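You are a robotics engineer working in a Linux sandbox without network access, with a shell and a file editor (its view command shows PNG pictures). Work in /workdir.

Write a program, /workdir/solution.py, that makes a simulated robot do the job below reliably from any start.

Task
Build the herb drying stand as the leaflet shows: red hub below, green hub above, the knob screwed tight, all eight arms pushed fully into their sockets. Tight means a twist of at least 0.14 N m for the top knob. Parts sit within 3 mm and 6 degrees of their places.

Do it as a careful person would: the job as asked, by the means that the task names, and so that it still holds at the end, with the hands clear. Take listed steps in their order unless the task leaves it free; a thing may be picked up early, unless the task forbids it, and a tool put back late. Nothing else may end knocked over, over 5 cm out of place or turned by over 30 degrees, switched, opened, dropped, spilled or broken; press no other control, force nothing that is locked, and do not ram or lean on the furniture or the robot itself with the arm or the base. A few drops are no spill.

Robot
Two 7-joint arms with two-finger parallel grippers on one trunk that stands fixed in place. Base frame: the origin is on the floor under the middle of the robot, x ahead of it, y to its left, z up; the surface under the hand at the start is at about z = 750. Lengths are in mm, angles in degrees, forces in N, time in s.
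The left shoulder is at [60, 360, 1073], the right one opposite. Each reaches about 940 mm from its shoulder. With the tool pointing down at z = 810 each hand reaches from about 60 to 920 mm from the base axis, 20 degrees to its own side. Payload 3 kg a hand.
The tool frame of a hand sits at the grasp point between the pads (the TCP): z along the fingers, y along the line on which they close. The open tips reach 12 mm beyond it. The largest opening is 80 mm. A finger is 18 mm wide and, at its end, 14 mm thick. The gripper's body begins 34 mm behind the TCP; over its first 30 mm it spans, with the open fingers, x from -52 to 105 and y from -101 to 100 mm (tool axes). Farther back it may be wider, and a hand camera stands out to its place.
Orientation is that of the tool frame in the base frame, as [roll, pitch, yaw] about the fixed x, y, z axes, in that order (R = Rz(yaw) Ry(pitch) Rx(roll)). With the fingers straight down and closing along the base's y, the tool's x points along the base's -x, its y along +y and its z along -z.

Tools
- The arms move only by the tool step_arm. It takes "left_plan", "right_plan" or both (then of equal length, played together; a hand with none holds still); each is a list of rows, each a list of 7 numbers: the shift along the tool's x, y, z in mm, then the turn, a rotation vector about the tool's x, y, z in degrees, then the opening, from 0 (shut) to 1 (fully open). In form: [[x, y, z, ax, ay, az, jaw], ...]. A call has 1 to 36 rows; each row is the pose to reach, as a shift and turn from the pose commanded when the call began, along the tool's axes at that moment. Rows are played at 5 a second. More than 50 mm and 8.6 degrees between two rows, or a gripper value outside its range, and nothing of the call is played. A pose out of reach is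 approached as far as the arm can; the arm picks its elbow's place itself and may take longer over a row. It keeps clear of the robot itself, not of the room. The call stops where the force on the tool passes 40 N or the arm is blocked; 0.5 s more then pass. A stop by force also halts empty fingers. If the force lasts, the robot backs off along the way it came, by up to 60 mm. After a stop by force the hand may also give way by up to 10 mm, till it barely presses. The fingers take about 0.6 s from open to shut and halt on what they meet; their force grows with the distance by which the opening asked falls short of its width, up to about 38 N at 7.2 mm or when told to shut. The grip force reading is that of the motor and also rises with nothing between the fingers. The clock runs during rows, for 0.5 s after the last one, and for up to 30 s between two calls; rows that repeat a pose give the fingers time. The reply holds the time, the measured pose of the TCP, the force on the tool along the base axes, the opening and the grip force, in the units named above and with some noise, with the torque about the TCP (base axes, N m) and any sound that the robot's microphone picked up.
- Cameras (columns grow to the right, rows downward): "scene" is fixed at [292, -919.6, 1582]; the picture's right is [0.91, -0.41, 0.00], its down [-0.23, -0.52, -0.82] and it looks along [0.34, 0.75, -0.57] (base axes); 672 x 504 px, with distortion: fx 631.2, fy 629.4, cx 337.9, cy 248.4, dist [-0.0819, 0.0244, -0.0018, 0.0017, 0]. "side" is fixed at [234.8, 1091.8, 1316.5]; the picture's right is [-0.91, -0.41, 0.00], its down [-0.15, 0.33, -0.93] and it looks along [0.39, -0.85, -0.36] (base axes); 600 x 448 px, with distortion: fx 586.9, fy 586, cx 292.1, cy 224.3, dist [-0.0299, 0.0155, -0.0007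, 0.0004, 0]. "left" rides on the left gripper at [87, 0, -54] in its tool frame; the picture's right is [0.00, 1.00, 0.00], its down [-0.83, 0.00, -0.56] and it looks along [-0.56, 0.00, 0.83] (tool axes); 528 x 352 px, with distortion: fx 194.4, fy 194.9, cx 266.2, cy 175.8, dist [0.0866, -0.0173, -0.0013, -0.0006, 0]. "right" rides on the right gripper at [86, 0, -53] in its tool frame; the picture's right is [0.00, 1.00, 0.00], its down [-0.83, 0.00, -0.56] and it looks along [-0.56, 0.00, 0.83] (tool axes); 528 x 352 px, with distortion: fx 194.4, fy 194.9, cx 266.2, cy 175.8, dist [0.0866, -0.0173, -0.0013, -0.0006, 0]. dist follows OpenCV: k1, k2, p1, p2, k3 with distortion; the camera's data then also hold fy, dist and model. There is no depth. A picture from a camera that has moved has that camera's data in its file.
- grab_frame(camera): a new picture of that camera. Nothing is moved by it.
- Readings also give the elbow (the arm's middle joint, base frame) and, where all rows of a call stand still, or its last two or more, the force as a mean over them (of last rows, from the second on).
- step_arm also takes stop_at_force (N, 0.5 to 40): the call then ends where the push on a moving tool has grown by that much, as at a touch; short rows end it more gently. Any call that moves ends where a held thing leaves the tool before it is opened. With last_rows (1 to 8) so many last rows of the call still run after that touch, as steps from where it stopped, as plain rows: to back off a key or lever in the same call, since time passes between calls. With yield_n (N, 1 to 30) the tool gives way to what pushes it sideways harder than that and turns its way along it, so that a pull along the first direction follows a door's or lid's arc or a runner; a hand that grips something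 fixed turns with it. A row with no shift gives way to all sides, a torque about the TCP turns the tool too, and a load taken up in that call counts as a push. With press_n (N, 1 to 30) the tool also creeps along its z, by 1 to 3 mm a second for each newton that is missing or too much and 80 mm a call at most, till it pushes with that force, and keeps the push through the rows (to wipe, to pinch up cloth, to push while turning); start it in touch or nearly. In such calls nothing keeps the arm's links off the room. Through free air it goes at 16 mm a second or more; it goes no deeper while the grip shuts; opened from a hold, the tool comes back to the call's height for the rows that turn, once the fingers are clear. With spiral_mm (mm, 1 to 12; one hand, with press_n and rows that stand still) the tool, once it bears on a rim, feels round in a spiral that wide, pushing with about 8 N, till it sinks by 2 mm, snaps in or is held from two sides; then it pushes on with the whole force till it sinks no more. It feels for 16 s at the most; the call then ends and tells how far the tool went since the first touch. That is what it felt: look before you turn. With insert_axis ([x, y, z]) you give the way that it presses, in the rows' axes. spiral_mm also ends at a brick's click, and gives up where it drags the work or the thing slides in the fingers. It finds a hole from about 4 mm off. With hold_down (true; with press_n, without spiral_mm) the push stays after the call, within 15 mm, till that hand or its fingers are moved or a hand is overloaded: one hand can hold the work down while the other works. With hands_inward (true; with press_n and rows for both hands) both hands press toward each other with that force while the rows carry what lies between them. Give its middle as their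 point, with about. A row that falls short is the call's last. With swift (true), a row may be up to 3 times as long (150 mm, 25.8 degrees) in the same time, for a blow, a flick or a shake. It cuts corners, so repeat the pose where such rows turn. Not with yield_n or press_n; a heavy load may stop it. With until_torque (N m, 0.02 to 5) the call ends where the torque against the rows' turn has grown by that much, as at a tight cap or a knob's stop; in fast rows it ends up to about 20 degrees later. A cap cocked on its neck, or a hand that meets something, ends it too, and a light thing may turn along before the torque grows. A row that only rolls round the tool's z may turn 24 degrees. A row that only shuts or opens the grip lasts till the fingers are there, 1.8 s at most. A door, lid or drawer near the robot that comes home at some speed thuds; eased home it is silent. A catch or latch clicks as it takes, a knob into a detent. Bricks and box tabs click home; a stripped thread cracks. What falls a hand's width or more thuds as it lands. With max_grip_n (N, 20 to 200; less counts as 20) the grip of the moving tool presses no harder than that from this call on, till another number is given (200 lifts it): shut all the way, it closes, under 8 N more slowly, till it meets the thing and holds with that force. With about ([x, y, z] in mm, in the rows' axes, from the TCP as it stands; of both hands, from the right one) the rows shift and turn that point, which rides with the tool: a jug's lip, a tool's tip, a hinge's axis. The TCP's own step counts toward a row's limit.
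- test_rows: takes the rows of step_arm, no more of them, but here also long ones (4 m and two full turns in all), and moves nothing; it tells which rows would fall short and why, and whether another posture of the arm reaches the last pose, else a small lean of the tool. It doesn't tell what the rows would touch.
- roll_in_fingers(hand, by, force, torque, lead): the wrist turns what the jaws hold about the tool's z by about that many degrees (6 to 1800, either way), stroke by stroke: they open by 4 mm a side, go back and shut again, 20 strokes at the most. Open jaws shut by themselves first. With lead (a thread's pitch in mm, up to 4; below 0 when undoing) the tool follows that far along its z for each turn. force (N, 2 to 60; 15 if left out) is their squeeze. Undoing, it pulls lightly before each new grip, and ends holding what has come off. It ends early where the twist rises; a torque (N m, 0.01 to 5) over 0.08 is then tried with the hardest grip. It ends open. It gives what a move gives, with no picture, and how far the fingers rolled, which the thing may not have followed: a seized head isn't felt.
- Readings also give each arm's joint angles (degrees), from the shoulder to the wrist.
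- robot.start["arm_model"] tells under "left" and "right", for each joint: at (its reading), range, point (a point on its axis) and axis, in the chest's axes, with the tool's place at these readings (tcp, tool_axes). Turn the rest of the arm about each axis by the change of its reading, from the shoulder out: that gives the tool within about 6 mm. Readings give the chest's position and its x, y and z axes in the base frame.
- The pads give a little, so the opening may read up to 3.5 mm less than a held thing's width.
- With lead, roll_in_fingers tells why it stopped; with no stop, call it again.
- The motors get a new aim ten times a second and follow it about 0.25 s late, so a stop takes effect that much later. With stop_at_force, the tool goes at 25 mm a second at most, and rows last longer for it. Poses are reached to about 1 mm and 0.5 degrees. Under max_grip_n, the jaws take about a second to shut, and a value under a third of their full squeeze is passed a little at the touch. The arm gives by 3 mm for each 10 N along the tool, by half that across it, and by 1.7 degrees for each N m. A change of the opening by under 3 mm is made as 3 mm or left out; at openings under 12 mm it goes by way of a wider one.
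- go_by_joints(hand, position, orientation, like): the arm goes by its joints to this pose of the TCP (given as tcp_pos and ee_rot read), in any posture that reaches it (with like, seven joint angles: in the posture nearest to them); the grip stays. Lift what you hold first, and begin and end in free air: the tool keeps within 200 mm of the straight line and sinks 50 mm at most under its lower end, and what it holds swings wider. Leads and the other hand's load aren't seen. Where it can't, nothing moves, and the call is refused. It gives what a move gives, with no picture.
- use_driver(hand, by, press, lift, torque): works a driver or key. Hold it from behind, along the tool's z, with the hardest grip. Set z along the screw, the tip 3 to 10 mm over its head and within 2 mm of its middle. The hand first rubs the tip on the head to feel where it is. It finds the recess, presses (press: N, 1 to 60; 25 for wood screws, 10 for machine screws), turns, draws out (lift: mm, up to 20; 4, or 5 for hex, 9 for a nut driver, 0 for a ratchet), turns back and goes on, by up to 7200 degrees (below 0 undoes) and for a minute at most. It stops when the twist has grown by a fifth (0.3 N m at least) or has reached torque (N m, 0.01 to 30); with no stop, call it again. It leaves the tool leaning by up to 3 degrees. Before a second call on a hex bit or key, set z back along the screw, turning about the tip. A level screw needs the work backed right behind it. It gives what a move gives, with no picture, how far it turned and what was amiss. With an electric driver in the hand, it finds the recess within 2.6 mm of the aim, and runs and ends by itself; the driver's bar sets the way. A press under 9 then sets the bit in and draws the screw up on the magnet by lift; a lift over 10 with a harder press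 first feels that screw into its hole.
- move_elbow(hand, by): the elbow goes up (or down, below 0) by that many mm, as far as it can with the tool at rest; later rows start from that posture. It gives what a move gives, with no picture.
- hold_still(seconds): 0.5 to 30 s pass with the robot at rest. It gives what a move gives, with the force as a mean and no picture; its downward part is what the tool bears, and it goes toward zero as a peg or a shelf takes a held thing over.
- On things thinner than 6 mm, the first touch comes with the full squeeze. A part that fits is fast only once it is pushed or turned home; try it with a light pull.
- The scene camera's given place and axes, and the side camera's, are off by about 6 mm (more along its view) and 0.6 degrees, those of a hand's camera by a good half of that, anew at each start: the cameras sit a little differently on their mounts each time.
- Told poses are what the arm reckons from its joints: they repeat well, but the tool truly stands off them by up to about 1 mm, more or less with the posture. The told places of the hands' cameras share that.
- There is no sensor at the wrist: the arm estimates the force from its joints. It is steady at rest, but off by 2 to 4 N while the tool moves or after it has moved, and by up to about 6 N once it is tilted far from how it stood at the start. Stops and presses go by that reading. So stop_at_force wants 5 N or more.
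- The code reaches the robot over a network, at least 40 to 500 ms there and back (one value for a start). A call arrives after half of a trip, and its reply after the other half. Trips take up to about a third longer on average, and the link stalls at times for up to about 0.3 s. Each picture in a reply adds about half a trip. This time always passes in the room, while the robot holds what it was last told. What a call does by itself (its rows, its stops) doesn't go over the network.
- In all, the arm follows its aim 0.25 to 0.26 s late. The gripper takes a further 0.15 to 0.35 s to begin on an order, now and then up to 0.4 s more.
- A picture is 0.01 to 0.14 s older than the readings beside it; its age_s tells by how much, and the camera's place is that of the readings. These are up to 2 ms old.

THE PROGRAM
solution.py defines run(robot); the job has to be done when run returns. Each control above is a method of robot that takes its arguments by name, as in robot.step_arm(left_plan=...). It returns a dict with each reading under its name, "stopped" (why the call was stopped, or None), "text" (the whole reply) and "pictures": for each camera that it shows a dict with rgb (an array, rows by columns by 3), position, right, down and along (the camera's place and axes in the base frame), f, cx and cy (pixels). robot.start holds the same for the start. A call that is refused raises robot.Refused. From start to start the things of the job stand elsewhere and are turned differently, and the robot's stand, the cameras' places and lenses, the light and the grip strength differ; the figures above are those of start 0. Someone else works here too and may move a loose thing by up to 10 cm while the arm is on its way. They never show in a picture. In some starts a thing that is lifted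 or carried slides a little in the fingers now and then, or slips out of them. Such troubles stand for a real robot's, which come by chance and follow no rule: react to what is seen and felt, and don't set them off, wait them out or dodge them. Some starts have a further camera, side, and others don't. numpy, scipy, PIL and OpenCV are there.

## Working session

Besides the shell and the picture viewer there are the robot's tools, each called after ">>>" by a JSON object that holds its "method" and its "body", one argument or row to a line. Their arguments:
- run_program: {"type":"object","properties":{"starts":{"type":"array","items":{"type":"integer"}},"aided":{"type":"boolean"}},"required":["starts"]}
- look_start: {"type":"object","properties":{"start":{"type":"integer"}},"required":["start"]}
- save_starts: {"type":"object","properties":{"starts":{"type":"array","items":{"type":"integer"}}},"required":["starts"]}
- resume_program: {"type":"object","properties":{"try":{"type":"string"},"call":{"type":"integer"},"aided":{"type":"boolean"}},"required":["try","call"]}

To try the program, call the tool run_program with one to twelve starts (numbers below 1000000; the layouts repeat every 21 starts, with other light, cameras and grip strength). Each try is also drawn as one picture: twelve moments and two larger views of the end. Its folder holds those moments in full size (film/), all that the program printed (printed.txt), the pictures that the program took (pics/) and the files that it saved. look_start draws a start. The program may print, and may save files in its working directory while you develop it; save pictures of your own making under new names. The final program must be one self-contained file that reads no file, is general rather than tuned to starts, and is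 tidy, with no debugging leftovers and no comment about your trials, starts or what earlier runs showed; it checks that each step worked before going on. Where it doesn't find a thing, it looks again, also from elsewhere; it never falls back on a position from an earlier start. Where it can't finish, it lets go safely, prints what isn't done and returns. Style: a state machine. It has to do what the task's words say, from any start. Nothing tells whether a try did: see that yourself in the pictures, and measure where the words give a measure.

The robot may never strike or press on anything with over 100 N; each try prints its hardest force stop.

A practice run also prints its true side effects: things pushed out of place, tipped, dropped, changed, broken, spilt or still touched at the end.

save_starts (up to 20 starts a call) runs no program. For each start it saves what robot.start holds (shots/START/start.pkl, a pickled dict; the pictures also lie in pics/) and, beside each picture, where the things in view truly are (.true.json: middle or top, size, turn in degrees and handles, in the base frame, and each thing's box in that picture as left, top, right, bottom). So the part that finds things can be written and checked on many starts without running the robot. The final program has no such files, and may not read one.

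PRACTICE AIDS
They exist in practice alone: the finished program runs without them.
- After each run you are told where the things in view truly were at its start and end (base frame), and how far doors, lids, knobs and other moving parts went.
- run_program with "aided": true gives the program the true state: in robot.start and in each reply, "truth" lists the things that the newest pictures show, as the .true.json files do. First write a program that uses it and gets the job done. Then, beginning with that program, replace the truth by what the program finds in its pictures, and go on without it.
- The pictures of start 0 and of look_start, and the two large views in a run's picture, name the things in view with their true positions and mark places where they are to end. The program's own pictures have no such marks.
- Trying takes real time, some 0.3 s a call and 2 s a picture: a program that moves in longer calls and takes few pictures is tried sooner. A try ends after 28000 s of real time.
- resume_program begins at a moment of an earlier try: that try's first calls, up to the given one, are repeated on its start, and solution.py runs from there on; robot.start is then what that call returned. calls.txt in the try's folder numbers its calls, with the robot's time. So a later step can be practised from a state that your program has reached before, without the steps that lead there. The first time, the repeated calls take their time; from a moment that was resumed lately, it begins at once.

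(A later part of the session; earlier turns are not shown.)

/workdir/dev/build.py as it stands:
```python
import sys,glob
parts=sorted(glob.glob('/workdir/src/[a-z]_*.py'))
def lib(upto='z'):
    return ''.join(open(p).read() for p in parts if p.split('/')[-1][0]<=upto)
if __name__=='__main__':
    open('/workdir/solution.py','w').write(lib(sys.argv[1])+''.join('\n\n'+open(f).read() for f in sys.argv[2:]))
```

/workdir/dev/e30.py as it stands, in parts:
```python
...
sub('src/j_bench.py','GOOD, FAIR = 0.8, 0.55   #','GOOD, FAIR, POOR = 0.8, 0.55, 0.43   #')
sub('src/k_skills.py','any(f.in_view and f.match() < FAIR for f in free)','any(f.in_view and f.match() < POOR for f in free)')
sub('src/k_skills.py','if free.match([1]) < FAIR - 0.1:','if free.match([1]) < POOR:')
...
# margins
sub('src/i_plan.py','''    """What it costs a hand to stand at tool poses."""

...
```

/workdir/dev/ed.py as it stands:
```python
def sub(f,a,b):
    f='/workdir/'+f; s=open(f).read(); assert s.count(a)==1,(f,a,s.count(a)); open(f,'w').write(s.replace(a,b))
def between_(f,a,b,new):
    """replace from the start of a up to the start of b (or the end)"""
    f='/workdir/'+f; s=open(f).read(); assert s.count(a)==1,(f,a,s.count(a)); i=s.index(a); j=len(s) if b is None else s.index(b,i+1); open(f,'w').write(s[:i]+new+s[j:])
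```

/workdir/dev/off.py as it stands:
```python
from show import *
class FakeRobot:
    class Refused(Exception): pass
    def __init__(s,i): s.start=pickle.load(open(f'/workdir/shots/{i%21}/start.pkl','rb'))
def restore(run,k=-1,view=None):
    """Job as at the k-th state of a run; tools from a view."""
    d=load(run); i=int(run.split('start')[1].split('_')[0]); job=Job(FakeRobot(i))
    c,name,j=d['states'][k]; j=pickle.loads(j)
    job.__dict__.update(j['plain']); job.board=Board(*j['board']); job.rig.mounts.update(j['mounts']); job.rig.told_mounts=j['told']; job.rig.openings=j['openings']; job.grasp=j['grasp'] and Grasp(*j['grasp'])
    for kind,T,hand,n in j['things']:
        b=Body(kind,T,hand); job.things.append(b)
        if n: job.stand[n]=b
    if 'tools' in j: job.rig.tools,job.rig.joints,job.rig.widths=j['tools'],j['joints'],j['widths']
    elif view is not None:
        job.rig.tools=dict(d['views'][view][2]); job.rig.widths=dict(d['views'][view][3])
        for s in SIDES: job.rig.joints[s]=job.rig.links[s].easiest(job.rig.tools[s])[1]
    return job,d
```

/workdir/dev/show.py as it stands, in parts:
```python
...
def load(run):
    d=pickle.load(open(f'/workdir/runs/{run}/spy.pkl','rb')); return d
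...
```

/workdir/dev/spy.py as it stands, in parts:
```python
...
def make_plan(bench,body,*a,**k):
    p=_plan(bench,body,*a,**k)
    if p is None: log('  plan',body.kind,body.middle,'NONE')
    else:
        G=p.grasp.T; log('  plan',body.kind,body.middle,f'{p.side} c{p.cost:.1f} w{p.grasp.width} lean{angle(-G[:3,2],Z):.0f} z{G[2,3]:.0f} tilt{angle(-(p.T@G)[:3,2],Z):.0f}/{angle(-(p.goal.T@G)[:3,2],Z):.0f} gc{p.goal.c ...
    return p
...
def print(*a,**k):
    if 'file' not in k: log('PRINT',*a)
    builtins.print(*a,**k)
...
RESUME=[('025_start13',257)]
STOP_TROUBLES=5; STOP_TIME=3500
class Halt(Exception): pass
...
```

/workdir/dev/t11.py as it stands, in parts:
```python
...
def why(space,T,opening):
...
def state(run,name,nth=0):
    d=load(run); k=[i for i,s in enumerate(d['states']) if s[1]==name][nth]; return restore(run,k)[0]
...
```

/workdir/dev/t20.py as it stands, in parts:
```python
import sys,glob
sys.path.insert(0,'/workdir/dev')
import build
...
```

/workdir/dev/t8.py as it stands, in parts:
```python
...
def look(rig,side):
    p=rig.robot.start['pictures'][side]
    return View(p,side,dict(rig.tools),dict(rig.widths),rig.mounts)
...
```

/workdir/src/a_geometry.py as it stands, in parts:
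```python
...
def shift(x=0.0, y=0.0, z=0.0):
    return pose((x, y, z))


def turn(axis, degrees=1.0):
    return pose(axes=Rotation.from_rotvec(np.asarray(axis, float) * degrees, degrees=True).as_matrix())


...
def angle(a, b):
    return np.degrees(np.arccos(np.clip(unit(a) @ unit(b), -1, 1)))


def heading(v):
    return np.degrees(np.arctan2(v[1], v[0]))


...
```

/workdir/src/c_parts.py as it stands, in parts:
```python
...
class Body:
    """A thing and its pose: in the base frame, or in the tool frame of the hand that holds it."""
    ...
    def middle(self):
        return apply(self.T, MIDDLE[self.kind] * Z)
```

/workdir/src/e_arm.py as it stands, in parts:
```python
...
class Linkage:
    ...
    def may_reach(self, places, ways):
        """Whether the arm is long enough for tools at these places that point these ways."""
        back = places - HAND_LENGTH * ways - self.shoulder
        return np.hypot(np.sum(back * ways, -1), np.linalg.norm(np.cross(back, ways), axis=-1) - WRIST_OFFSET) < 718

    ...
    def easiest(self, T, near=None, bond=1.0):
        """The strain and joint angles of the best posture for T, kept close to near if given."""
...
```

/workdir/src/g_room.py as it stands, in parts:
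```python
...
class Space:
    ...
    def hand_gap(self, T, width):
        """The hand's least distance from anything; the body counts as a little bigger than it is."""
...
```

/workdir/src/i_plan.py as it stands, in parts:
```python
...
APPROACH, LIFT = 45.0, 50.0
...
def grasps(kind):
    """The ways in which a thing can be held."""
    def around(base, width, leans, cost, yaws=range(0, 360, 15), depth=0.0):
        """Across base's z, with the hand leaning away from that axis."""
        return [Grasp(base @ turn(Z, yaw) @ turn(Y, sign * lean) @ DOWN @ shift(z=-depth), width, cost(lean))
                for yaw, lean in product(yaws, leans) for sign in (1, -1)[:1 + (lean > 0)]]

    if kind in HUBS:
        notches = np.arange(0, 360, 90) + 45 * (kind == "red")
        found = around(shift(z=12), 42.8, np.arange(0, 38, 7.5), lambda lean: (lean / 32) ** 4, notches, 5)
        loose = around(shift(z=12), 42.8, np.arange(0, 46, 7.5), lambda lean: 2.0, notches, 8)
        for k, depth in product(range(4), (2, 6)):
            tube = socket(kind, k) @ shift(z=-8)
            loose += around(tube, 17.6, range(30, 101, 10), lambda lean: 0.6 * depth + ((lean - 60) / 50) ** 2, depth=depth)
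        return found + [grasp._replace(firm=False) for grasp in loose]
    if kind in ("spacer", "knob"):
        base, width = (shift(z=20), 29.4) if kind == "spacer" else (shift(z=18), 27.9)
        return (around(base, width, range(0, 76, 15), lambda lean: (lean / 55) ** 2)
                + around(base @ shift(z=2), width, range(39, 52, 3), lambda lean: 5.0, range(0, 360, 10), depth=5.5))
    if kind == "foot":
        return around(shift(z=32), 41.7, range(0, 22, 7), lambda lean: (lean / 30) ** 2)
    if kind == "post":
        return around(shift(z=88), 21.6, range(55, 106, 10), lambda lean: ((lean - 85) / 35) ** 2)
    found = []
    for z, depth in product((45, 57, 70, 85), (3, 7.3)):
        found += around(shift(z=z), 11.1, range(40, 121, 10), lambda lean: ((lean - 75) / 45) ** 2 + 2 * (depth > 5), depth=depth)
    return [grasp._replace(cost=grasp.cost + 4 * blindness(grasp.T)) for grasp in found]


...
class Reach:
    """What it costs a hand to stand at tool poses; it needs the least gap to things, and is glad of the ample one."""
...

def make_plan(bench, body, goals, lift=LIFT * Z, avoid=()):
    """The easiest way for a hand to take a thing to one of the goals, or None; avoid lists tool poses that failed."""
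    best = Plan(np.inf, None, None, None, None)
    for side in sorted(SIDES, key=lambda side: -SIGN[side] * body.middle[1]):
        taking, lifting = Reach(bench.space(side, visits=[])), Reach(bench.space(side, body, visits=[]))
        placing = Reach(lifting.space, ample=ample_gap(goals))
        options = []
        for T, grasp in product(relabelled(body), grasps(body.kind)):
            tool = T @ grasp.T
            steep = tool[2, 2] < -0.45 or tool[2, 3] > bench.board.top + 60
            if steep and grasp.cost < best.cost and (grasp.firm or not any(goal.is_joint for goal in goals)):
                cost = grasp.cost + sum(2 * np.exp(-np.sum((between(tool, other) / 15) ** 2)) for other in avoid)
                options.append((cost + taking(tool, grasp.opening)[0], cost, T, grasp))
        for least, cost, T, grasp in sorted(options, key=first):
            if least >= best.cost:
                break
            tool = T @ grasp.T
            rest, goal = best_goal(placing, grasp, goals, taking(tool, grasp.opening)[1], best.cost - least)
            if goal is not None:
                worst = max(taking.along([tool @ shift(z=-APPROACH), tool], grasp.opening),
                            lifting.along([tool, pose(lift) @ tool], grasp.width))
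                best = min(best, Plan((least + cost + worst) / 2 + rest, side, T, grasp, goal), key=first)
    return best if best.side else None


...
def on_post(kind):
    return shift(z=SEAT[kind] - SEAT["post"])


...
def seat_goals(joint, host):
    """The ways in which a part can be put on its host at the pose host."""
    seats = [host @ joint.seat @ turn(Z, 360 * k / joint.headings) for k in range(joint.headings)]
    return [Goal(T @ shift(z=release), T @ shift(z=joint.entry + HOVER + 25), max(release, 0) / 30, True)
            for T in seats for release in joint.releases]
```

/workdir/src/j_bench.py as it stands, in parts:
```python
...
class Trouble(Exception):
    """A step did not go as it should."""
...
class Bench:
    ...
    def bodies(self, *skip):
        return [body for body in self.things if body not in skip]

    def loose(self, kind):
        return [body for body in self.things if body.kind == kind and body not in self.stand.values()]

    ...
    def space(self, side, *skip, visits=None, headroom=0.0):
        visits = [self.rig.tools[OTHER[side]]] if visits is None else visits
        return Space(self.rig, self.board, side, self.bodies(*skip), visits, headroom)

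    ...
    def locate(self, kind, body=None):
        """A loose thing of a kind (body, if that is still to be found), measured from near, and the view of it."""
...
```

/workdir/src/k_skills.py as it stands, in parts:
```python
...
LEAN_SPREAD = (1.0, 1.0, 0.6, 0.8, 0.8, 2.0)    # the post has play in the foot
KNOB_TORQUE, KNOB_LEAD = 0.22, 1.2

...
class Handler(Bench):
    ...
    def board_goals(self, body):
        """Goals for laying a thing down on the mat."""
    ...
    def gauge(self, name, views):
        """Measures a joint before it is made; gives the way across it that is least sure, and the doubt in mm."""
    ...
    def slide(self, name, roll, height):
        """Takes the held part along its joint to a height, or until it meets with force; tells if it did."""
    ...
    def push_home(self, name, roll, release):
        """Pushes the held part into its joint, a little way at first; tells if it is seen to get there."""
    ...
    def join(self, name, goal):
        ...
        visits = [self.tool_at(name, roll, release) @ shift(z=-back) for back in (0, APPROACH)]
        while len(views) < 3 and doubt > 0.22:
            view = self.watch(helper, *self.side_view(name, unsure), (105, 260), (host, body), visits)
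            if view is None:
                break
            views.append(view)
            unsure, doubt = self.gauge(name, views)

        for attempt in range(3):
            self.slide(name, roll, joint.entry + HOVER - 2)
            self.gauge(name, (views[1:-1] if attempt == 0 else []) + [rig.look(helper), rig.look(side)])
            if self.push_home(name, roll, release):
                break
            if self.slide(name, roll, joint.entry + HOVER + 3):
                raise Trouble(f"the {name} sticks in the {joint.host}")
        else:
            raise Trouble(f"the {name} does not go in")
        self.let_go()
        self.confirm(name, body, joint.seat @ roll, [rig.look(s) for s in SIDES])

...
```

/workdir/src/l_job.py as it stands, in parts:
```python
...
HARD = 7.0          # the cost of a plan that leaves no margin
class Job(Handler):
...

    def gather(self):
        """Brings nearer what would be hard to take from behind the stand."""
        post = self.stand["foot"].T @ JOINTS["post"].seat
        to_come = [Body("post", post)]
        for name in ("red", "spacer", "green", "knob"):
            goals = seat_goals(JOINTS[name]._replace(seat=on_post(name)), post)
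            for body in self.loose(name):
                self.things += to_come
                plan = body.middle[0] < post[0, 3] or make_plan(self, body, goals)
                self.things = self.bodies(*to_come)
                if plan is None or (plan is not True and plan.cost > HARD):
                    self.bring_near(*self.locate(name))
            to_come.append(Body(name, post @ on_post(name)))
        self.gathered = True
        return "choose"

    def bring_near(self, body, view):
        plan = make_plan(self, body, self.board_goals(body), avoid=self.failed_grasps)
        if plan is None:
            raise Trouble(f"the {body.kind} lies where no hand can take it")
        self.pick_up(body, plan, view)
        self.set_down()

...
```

```bash
cd /workdir && cat > /tmp/e3.py <<'EOF'
import sys; sys.path.insert(0,'/workdir/dev')
from ed import *
sub('src/k_skills.py','''        for attempt in range(3):
            self.slide(name, roll, joint.entry + HOVER - 2)
            self.gauge(name, (views[1:-1] if attempt == 0 else []) + [rig.look(helper), rig.look(side)])
            if self.push_home(name, roll, release):
                break
            if self.slide(name, roll, joint.entry + HOVER + 3):
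''','''        for attempt, twist in enumerate(SQUARE_TWISTS if joint.headings == 4 else (0, 0, 0)):
            twisted = roll @ turn(Z, twist)
            self.slide(name, twisted, joint.entry + HOVER - 2)
            if twist == 0:
                self.gauge(name, (views[1:-1] if attempt == 0 else []) + [rig.look(helper), rig.look(side)])
            if self.push_home(name, twisted, release):
                break
            if self.slide(name, twisted, joint.entry + HOVER + 3):
''')
sub('src/k_skills.py','''KNOB_TORQUE, KNOB_LEAD''','''SQUARE_TWISTS = 0, 3, -3, 0, 5.5, -5.5          # by which a square that does not go in is turned, try after try
KNOB_TORQUE, KNOB_LEAD''')
between_('src/l_job.py','''    def gather(self):''','''    def bring_near''','''    def gather(self):
        """Brings nearer what would be hard to take from behind the stand."""
        post = self.stand["foot"].T @ JOINTS["post"].seat
        to_come = [Body("post", post)]
        for name in ("red", "spacer", "green", "knob"):
            for body in [body for body in self.loose(name) if body.middle[0] > post[0, 3]]:
                self.things += to_come
                plan = make_plan(self, body, seat_goals(JOINTS[name]._replace(seat=on_post(name)), post))
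                self.things = self.bodies(*to_come)
                if plan is None or plan.cost > HARD:
                    self.bring_near(*self.locate(name))
            to_come.append(Body(name, post @ on_post(name)))
        self.gathered = True
        return "choose"

''')
EOF
python3 /tmp/e3.py
cat > dev/t23.py <<'EOF'
from t11 import *
import time
def say(tag,p,t):
    print(tag, None if p is None else f'{p.side} c{p.cost:.1f} w{p.grasp.width} firm{p.grasp.firm} lean{angle(-p.grasp.T[:3,2],Z):.0f} z{p.grasp.T[2,3]:.0f} gc{p.goal.cost:.1f} goal{p.goal.T[:3,3]}',f'{time.time()-t:.1f}s',flush=True)
for run in sys.argv[1:]:
    job=state(run,'gather',0)
    post = job.stand["foot"].T @ JOINTS["post"].seat
    to_come = [Body("post", post)]
    for name in ("red", "spacer", "green", "knob"):
        for body in [body for body in job.loose(name) if body.middle[0] > post[0, 3]]:
            job.things += to_come; t=time.time()
            plan = make_plan(job, body, seat_goals(JOINTS[name]._replace(seat=on_post(name)), post))
            job.things = job.bodies(*to_come)
            say(f'{run} {name} {body.middle}',plan,t)
            if plan is None or plan.cost > HARD:
                t=time.time(); say('    near',make_plan(job,body,job.board_goals(body)),t)
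        to_come.append(Body(name, post @ on_post(name)))
EOF
cd dev; (OMP_NUM_THREADS=1 python3 t23.py 030_start15 030_start19 030_start22 030_start25 030_start26 > /tmp/o1 2>&1 &  OMP_NUM_THREADS=1 python3 t23.py 030_start27 030_start28 030_start29 030_start31 030_start32 030_start33 >/tmp/o2 2>&1; wait); cat /tmp/o1 /tmp/o2
```

```text
030_start15 red [ 838.66 -250.7   771.39] right c4.7 w42.8 firmTrue lean8 z17 gc1.7 goal[ 750.11 -101.58  942.25] 0.6s
030_start15 green [ 912.72 -420.57  763.35] None 0.2s
    near right c5.7 w42.8 firmFalse lean30 z19 gc0.3 goal[ 636.49 -478.49  760.  ] 2.4s
030_start19 red [845.61 -92.05 772.06] right c5.7 w42.8 firmTrue lean22 z17 gc1.7 goal[748.74  50.37 942.11] 0.3s
030_start19 green [ 907.02 -270.41  767.45] None 0.0s
    near right c5.1 w17.6 firmFalse lean35 z16 gc1.6 goal[632.18 150.33 763.  ] 4.6s
030_start22 green [ 901.49 -291.33  767.72] None 0.0s
    near right c6.9 w17.6 firmFalse lean46 z16 gc3.3 goal[ 637.43 -430.04  769.  ] 8.9s
030_start22 knob [ 825.54 -144.63  776.32] right c0.6 w27.9 firmTrue lean15 z18 gc0.2 goal[747.46 -51.31 980.17] 2.0s
030_start25 red [ 901.36 -202.36  768.21] None 0.1s
    near right c6.6 w17.6 firmFalse lean46 z16 gc3.3 goal[ 635.32 -149.72  769.  ] 6.6s
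030_start25 green [ 882.6  -347.15  771.62] right c1.8 w42.8 firmTrue lean15 z17 gc0.0 goal[750.99 -51.59 949.46] 0.1s
030_start26 red [ 838.48 -301.82  771.05] right c4.6 w42.8 firmTrue lean0 z17 gc1.7 goal[ 749.24 -152.56  942.56] 0.4s
030_start26 green [ 910.01 -445.05  765.68] None 0.0s
    near right c5.2 w17.6 firmFalse lean45 z19 gc0.6 goal[635.61 -50.27 760.  ] 3.1s
030_start27 red [ 903.66 -122.22  767.97] None 0.2s
    near right c4.4 w17.6 firmFalse lean45 z16 gc1.3 goal[634.11 100.52 763.  ] 2.4s
030_start27 green [ 853.67 -308.31  772.26] right c0.6 w42.8 firmTrue lean8 z17 gc0.0 goal[753.33 -10.68 949.1 ] 0.3s
030_start28 green [ 837.01 -299.88  771.55] right c0.9 w42.8 firmTrue lean8 z17 gc0.0 goal[749.65  50.55 949.36] 0.3s
030_start28 knob [908.73  84.43 767.43] None 0.3s
    near left c9.5 w27.9 firmTrue lean42 z24 gc0.6 goal[692.64 170.41 760.  ] 1.4s
030_start29 red [858.19 -90.82 771.8 ] right c6.0 w42.8 firmTrue lean22 z17 gc1.7 goal[749.44  50.86 942.32] 0.2s
030_start29 green [ 902.36 -227.92  767.73] None 0.0s
    near right c3.7 w17.6 firmFalse lean45 z16 gc1.3 goal[ 657.46 -326.69  763.  ] 3.2s
030_start31 red [ 843.69 -175.92  771.69] right c5.0 w42.8 firmTrue lean15 z17 gc1.7 goal[750.68 -51.78 942.32] 0.6s
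030_start31 green [ 889.42 -351.49  771.5 ] right c2.2 w42.8 firmTrue lean23 z17 gc0.0 goal[750.59 -51.81 949.32] 0.2s
030_start32 red [ 904.59 -273.66  767.97] None 0.1s
    near right c3.4 w17.6 firmFalse lean35 z16 gc1.3 goal[ 633.56 -229.41  763.  ] 3.9s
030_start32 green [ 848.03 -458.52  771.88] right c0.6 w42.8 firmTrue lean8 z17 gc0.0 goal[ 749.76 -151.23  949.37] 0.2s
030_start33 red [ 880.83 -185.8   772.09] right c6.7 w42.8 firmTrue lean22 z17 gc1.7 goal[748.22 -51.98 942.28] 0.8s
030_start33 green [ 857.11 -394.53  771.72] right c1.2 w42.8 firmTrue lean8 z17 gc0.0 goal[748.11 -52.02 949.28] 0.2s
```

```bash
cd /workdir && cat > dev/t24.py <<'EOF'
from t11 import *
import time
job=state('030_start28','gather',0); body=job.loose('knob')[0]
print(body.middle, body.T[:3,2], job.board.T[:3,3], job.board.half)
for side in SIDES:
  sp=job.space(side,visits=[]); lf=job.space(side,body,visits=[])
  goals=job.board_goals(body)
  rows=[]
  for g in grasps('knob'):
    tool=body.T@g.T
    if tool[2,2]>-0.45: continue
    if not sp.link.may_reach(tool[:3,3],tool[:3,2]): continue
    s,q=sp.link.easiest(tool)
    if q is None: continue
    gap=sp.hand_gap(tool,g.opening)
    s2=[sp.link.easiest(T)[0] for T in (tool@shift(z=-45),shift(z=50)@tool)]
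    rows.append((gap,s,s2,g))
  rows.sort(key=lambda r:-r[0])
  for gap,s,s2,g in rows[:12]:
    tool=body.T@g.T
    print(side,f'{gap:.1f} s{s:.1f} {np.round(s2,1)} z{g.T[2,3]:.0f} lean{angle(-g.T[:3,2],Z):.0f} head{heading(tool[:3,2]):.0f} camup{tool[2,0]:.1f}',why(sp,tool,g.opening))
EOF
cd dev && OMP_NUM_THREADS=1 python3 t24.py; cat ../shots/7/pics/*scene.true.json | python3 -c "
import json,sys
d=json.load(sys.stdin)
for t in (d if isinstance(d,list) else d.get('things',d)): print(str(t)[:200])" | grep -i "knob\|leaf\|board"
```

```text
[908.73  84.43 767.43] [0.   0.01 1.  ] [739.54  47.92 759.  ] [150.83 422.1 ]
left 7.5 s4.2 [0. 1.] z24 lean39 head-20 camup0.6 board7.5(box8) thing8.3(box1 at [915.  98. 773.]) strain4.2 arm59.03361792494752
left 7.4 s4.6 [0.  1.1] z24 lean39 head-10 camup0.6 board7.5(box8) thing7.4(box7 at [858. 194. 789.]) strain4.6 arm61.10396458143032
left 3.9 s3.5 [0.1 0.8] z24 lean42 head-10 camup0.7 board3.9(box8) thing4.3(box7 at [858. 194. 789.]) strain3.5 arm51.413356436598974
left 3.8 s3.2 [0.  0.7] z24 lean42 head-20 camup0.7 board3.8(box8) thing8.3(box1 at [915.  98. 773.]) strain3.2 arm48.3038756121573
left 0.4 s4.8 [0.2 1.4] z24 lean42 head-30 camup0.7 board0.4(box0) thing8.4(box0 at [903.  71. 774.]) strain4.8 arm50.24981418335835
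left 0.3 s3.0 [0.1 0.7] z24 lean45 head-10 camup0.7 board0.3(box8) thing1.1(box7 at [858. 194. 789.]) strain3.0 arm41.132465447534514
left 0.3 s2.8 [0.  0.6] z24 lean45 head-20 camup0.7 board0.3(box8) thing8.3(box1 at [915.  98. 773.]) strain2.8 arm37.303206735489084
left 0.2 s4.4 [0.2 1.2] z24 lean45 head-30 camup0.7 board0.2(box8) thing8.4(box1 at [915.  98. 773.]) strain4.4 arm39.36013113474144
left -0.3 s4.8 [0.1 1.2] z24 lean42 head0 camup0.7 board4.0(box8) thing-0.3(box7 at [850. 188. 784.]) strain4.8 arm57.35789043590964
left -2.9 s3.9 [0.2 1. ] z24 lean45 head0 camup0.7 board0.4(box8) thing-2.9(box7 at [850. 182. 784.]) strain3.9 arm51.879577832116084
left -3.2 s2.9 [0.1 0.6] z24 lean48 head-10 camup0.7 board-3.2(box8) thing-2.2(box7 at [858. 194. 789.]) strain2.9 arm31.351083486157336
left -3.3 s2.8 [0.  0.5] z24 lean48 head-20 camup0.7 board-3.3(box8) thing8.3(box0 at [903.  71. 774.]) strain2.8 arm26.061763363686964
{'name': 'top knob', 'centre': [908.0, 85.0, 766.0], 'size': [28.0, 28.0, 33.0], 'yaw': 142.0, 'tilt': 0, 'foot_top_z': [750.0, 783.0], 'box': [424, 325, 442, 347]}
{'name': 'herb stand work board', 'centre': [740.0, 50.0, 765.0], 'size': [840.0, 300.0, 30.0], 'yaw': -90.0, 'tilt': 0, 'foot_top_z': [750.0, 780.0], 'box': [104, 162, 569, 487]}
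```

```bash
cd /workdir && cat > /tmp/e4.py <<'EOF'
import sys; sys.path.insert(0,'/workdir/dev')
from ed import *
sub('src/i_plan.py','range(39, 52, 3), lambda lean: 5.0','range(33, 52, 3), lambda lean: 5.0')
sub('src/i_plan.py','''def make_plan(bench, body, goals, lift=LIFT * Z, avoid=()):''','''def make_plan(bench, body, goals, lift=LIFT * Z, avoid=(), least_gap=1.0):''')
sub('src/i_plan.py','''        taking, lifting = Reach(bench.space(side, visits=[])), Reach(bench.space(side, body, visits=[]))
''','''        taking = Reach(bench.space(side, visits=[]), least_gap)
        lifting = Reach(bench.space(side, body, visits=[]), least_gap)
''')
sub('src/l_job.py','''        plan = make_plan(self, body, self.board_goals(body), avoid=self.failed_grasps)
        if plan is None:
            raise Trouble(f"the {body.kind} lies''','''        goals = self.board_goals(body)
        plans = (make_plan(self, body, goals, avoid=self.failed_grasps, least_gap=gap) for gap in (1.0, -1.5))
        plan = next(filter(None, plans), None)
        if plan is None:
            raise Trouble(f"the {body.kind} lies''')
sub('dev/spy.py','STOP_TROUBLES=5; STOP_TIME=3500','STOP_TROUBLES=9; STOP_TIME=4000')
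EOF
python3 /tmp/e4.py; python3 dev/build.py z dev/spy.py; python3 dev/names.py | tail -30
```

```text
unused local kind best_of
unused local known best_of
unused local board look_alikes
unused local eye look_alikes
unused local middle look_alikes
unused local base around
unused local width around
unused local cost around
unused local depth around
unused local lean lambda
unused local lean lambda
unused local host seat_goals
unused local axes lambda
unused local skip bodies
unused local kind loose
unused local middle overview
unused local y free_places
unused local rank board_goals
unused local others foot_goals
unused local axes wish
unused local free leans
unused local edge leans
unused local roll slide
unused local green screw_knob
unused local rig survey
unused {'in_socket'}
unknown self attrs {'THICKNESS'}
unused methods {'reply'}
long [(451, 121), (539, 122), (637, 127), (638, 126), (716, 122), (740, 122), (753, 123), (796, 122), (825, 121), (859, 123), (902, 122), (980, 134), (1062, 121), (1128, 124), (1140, 130), (1449, 131), (1459, 123), (1555, 123), (1609, 131), (1672, 125), (1760, 122), (1938, 121), (2069, 121)]
2167 lines
```

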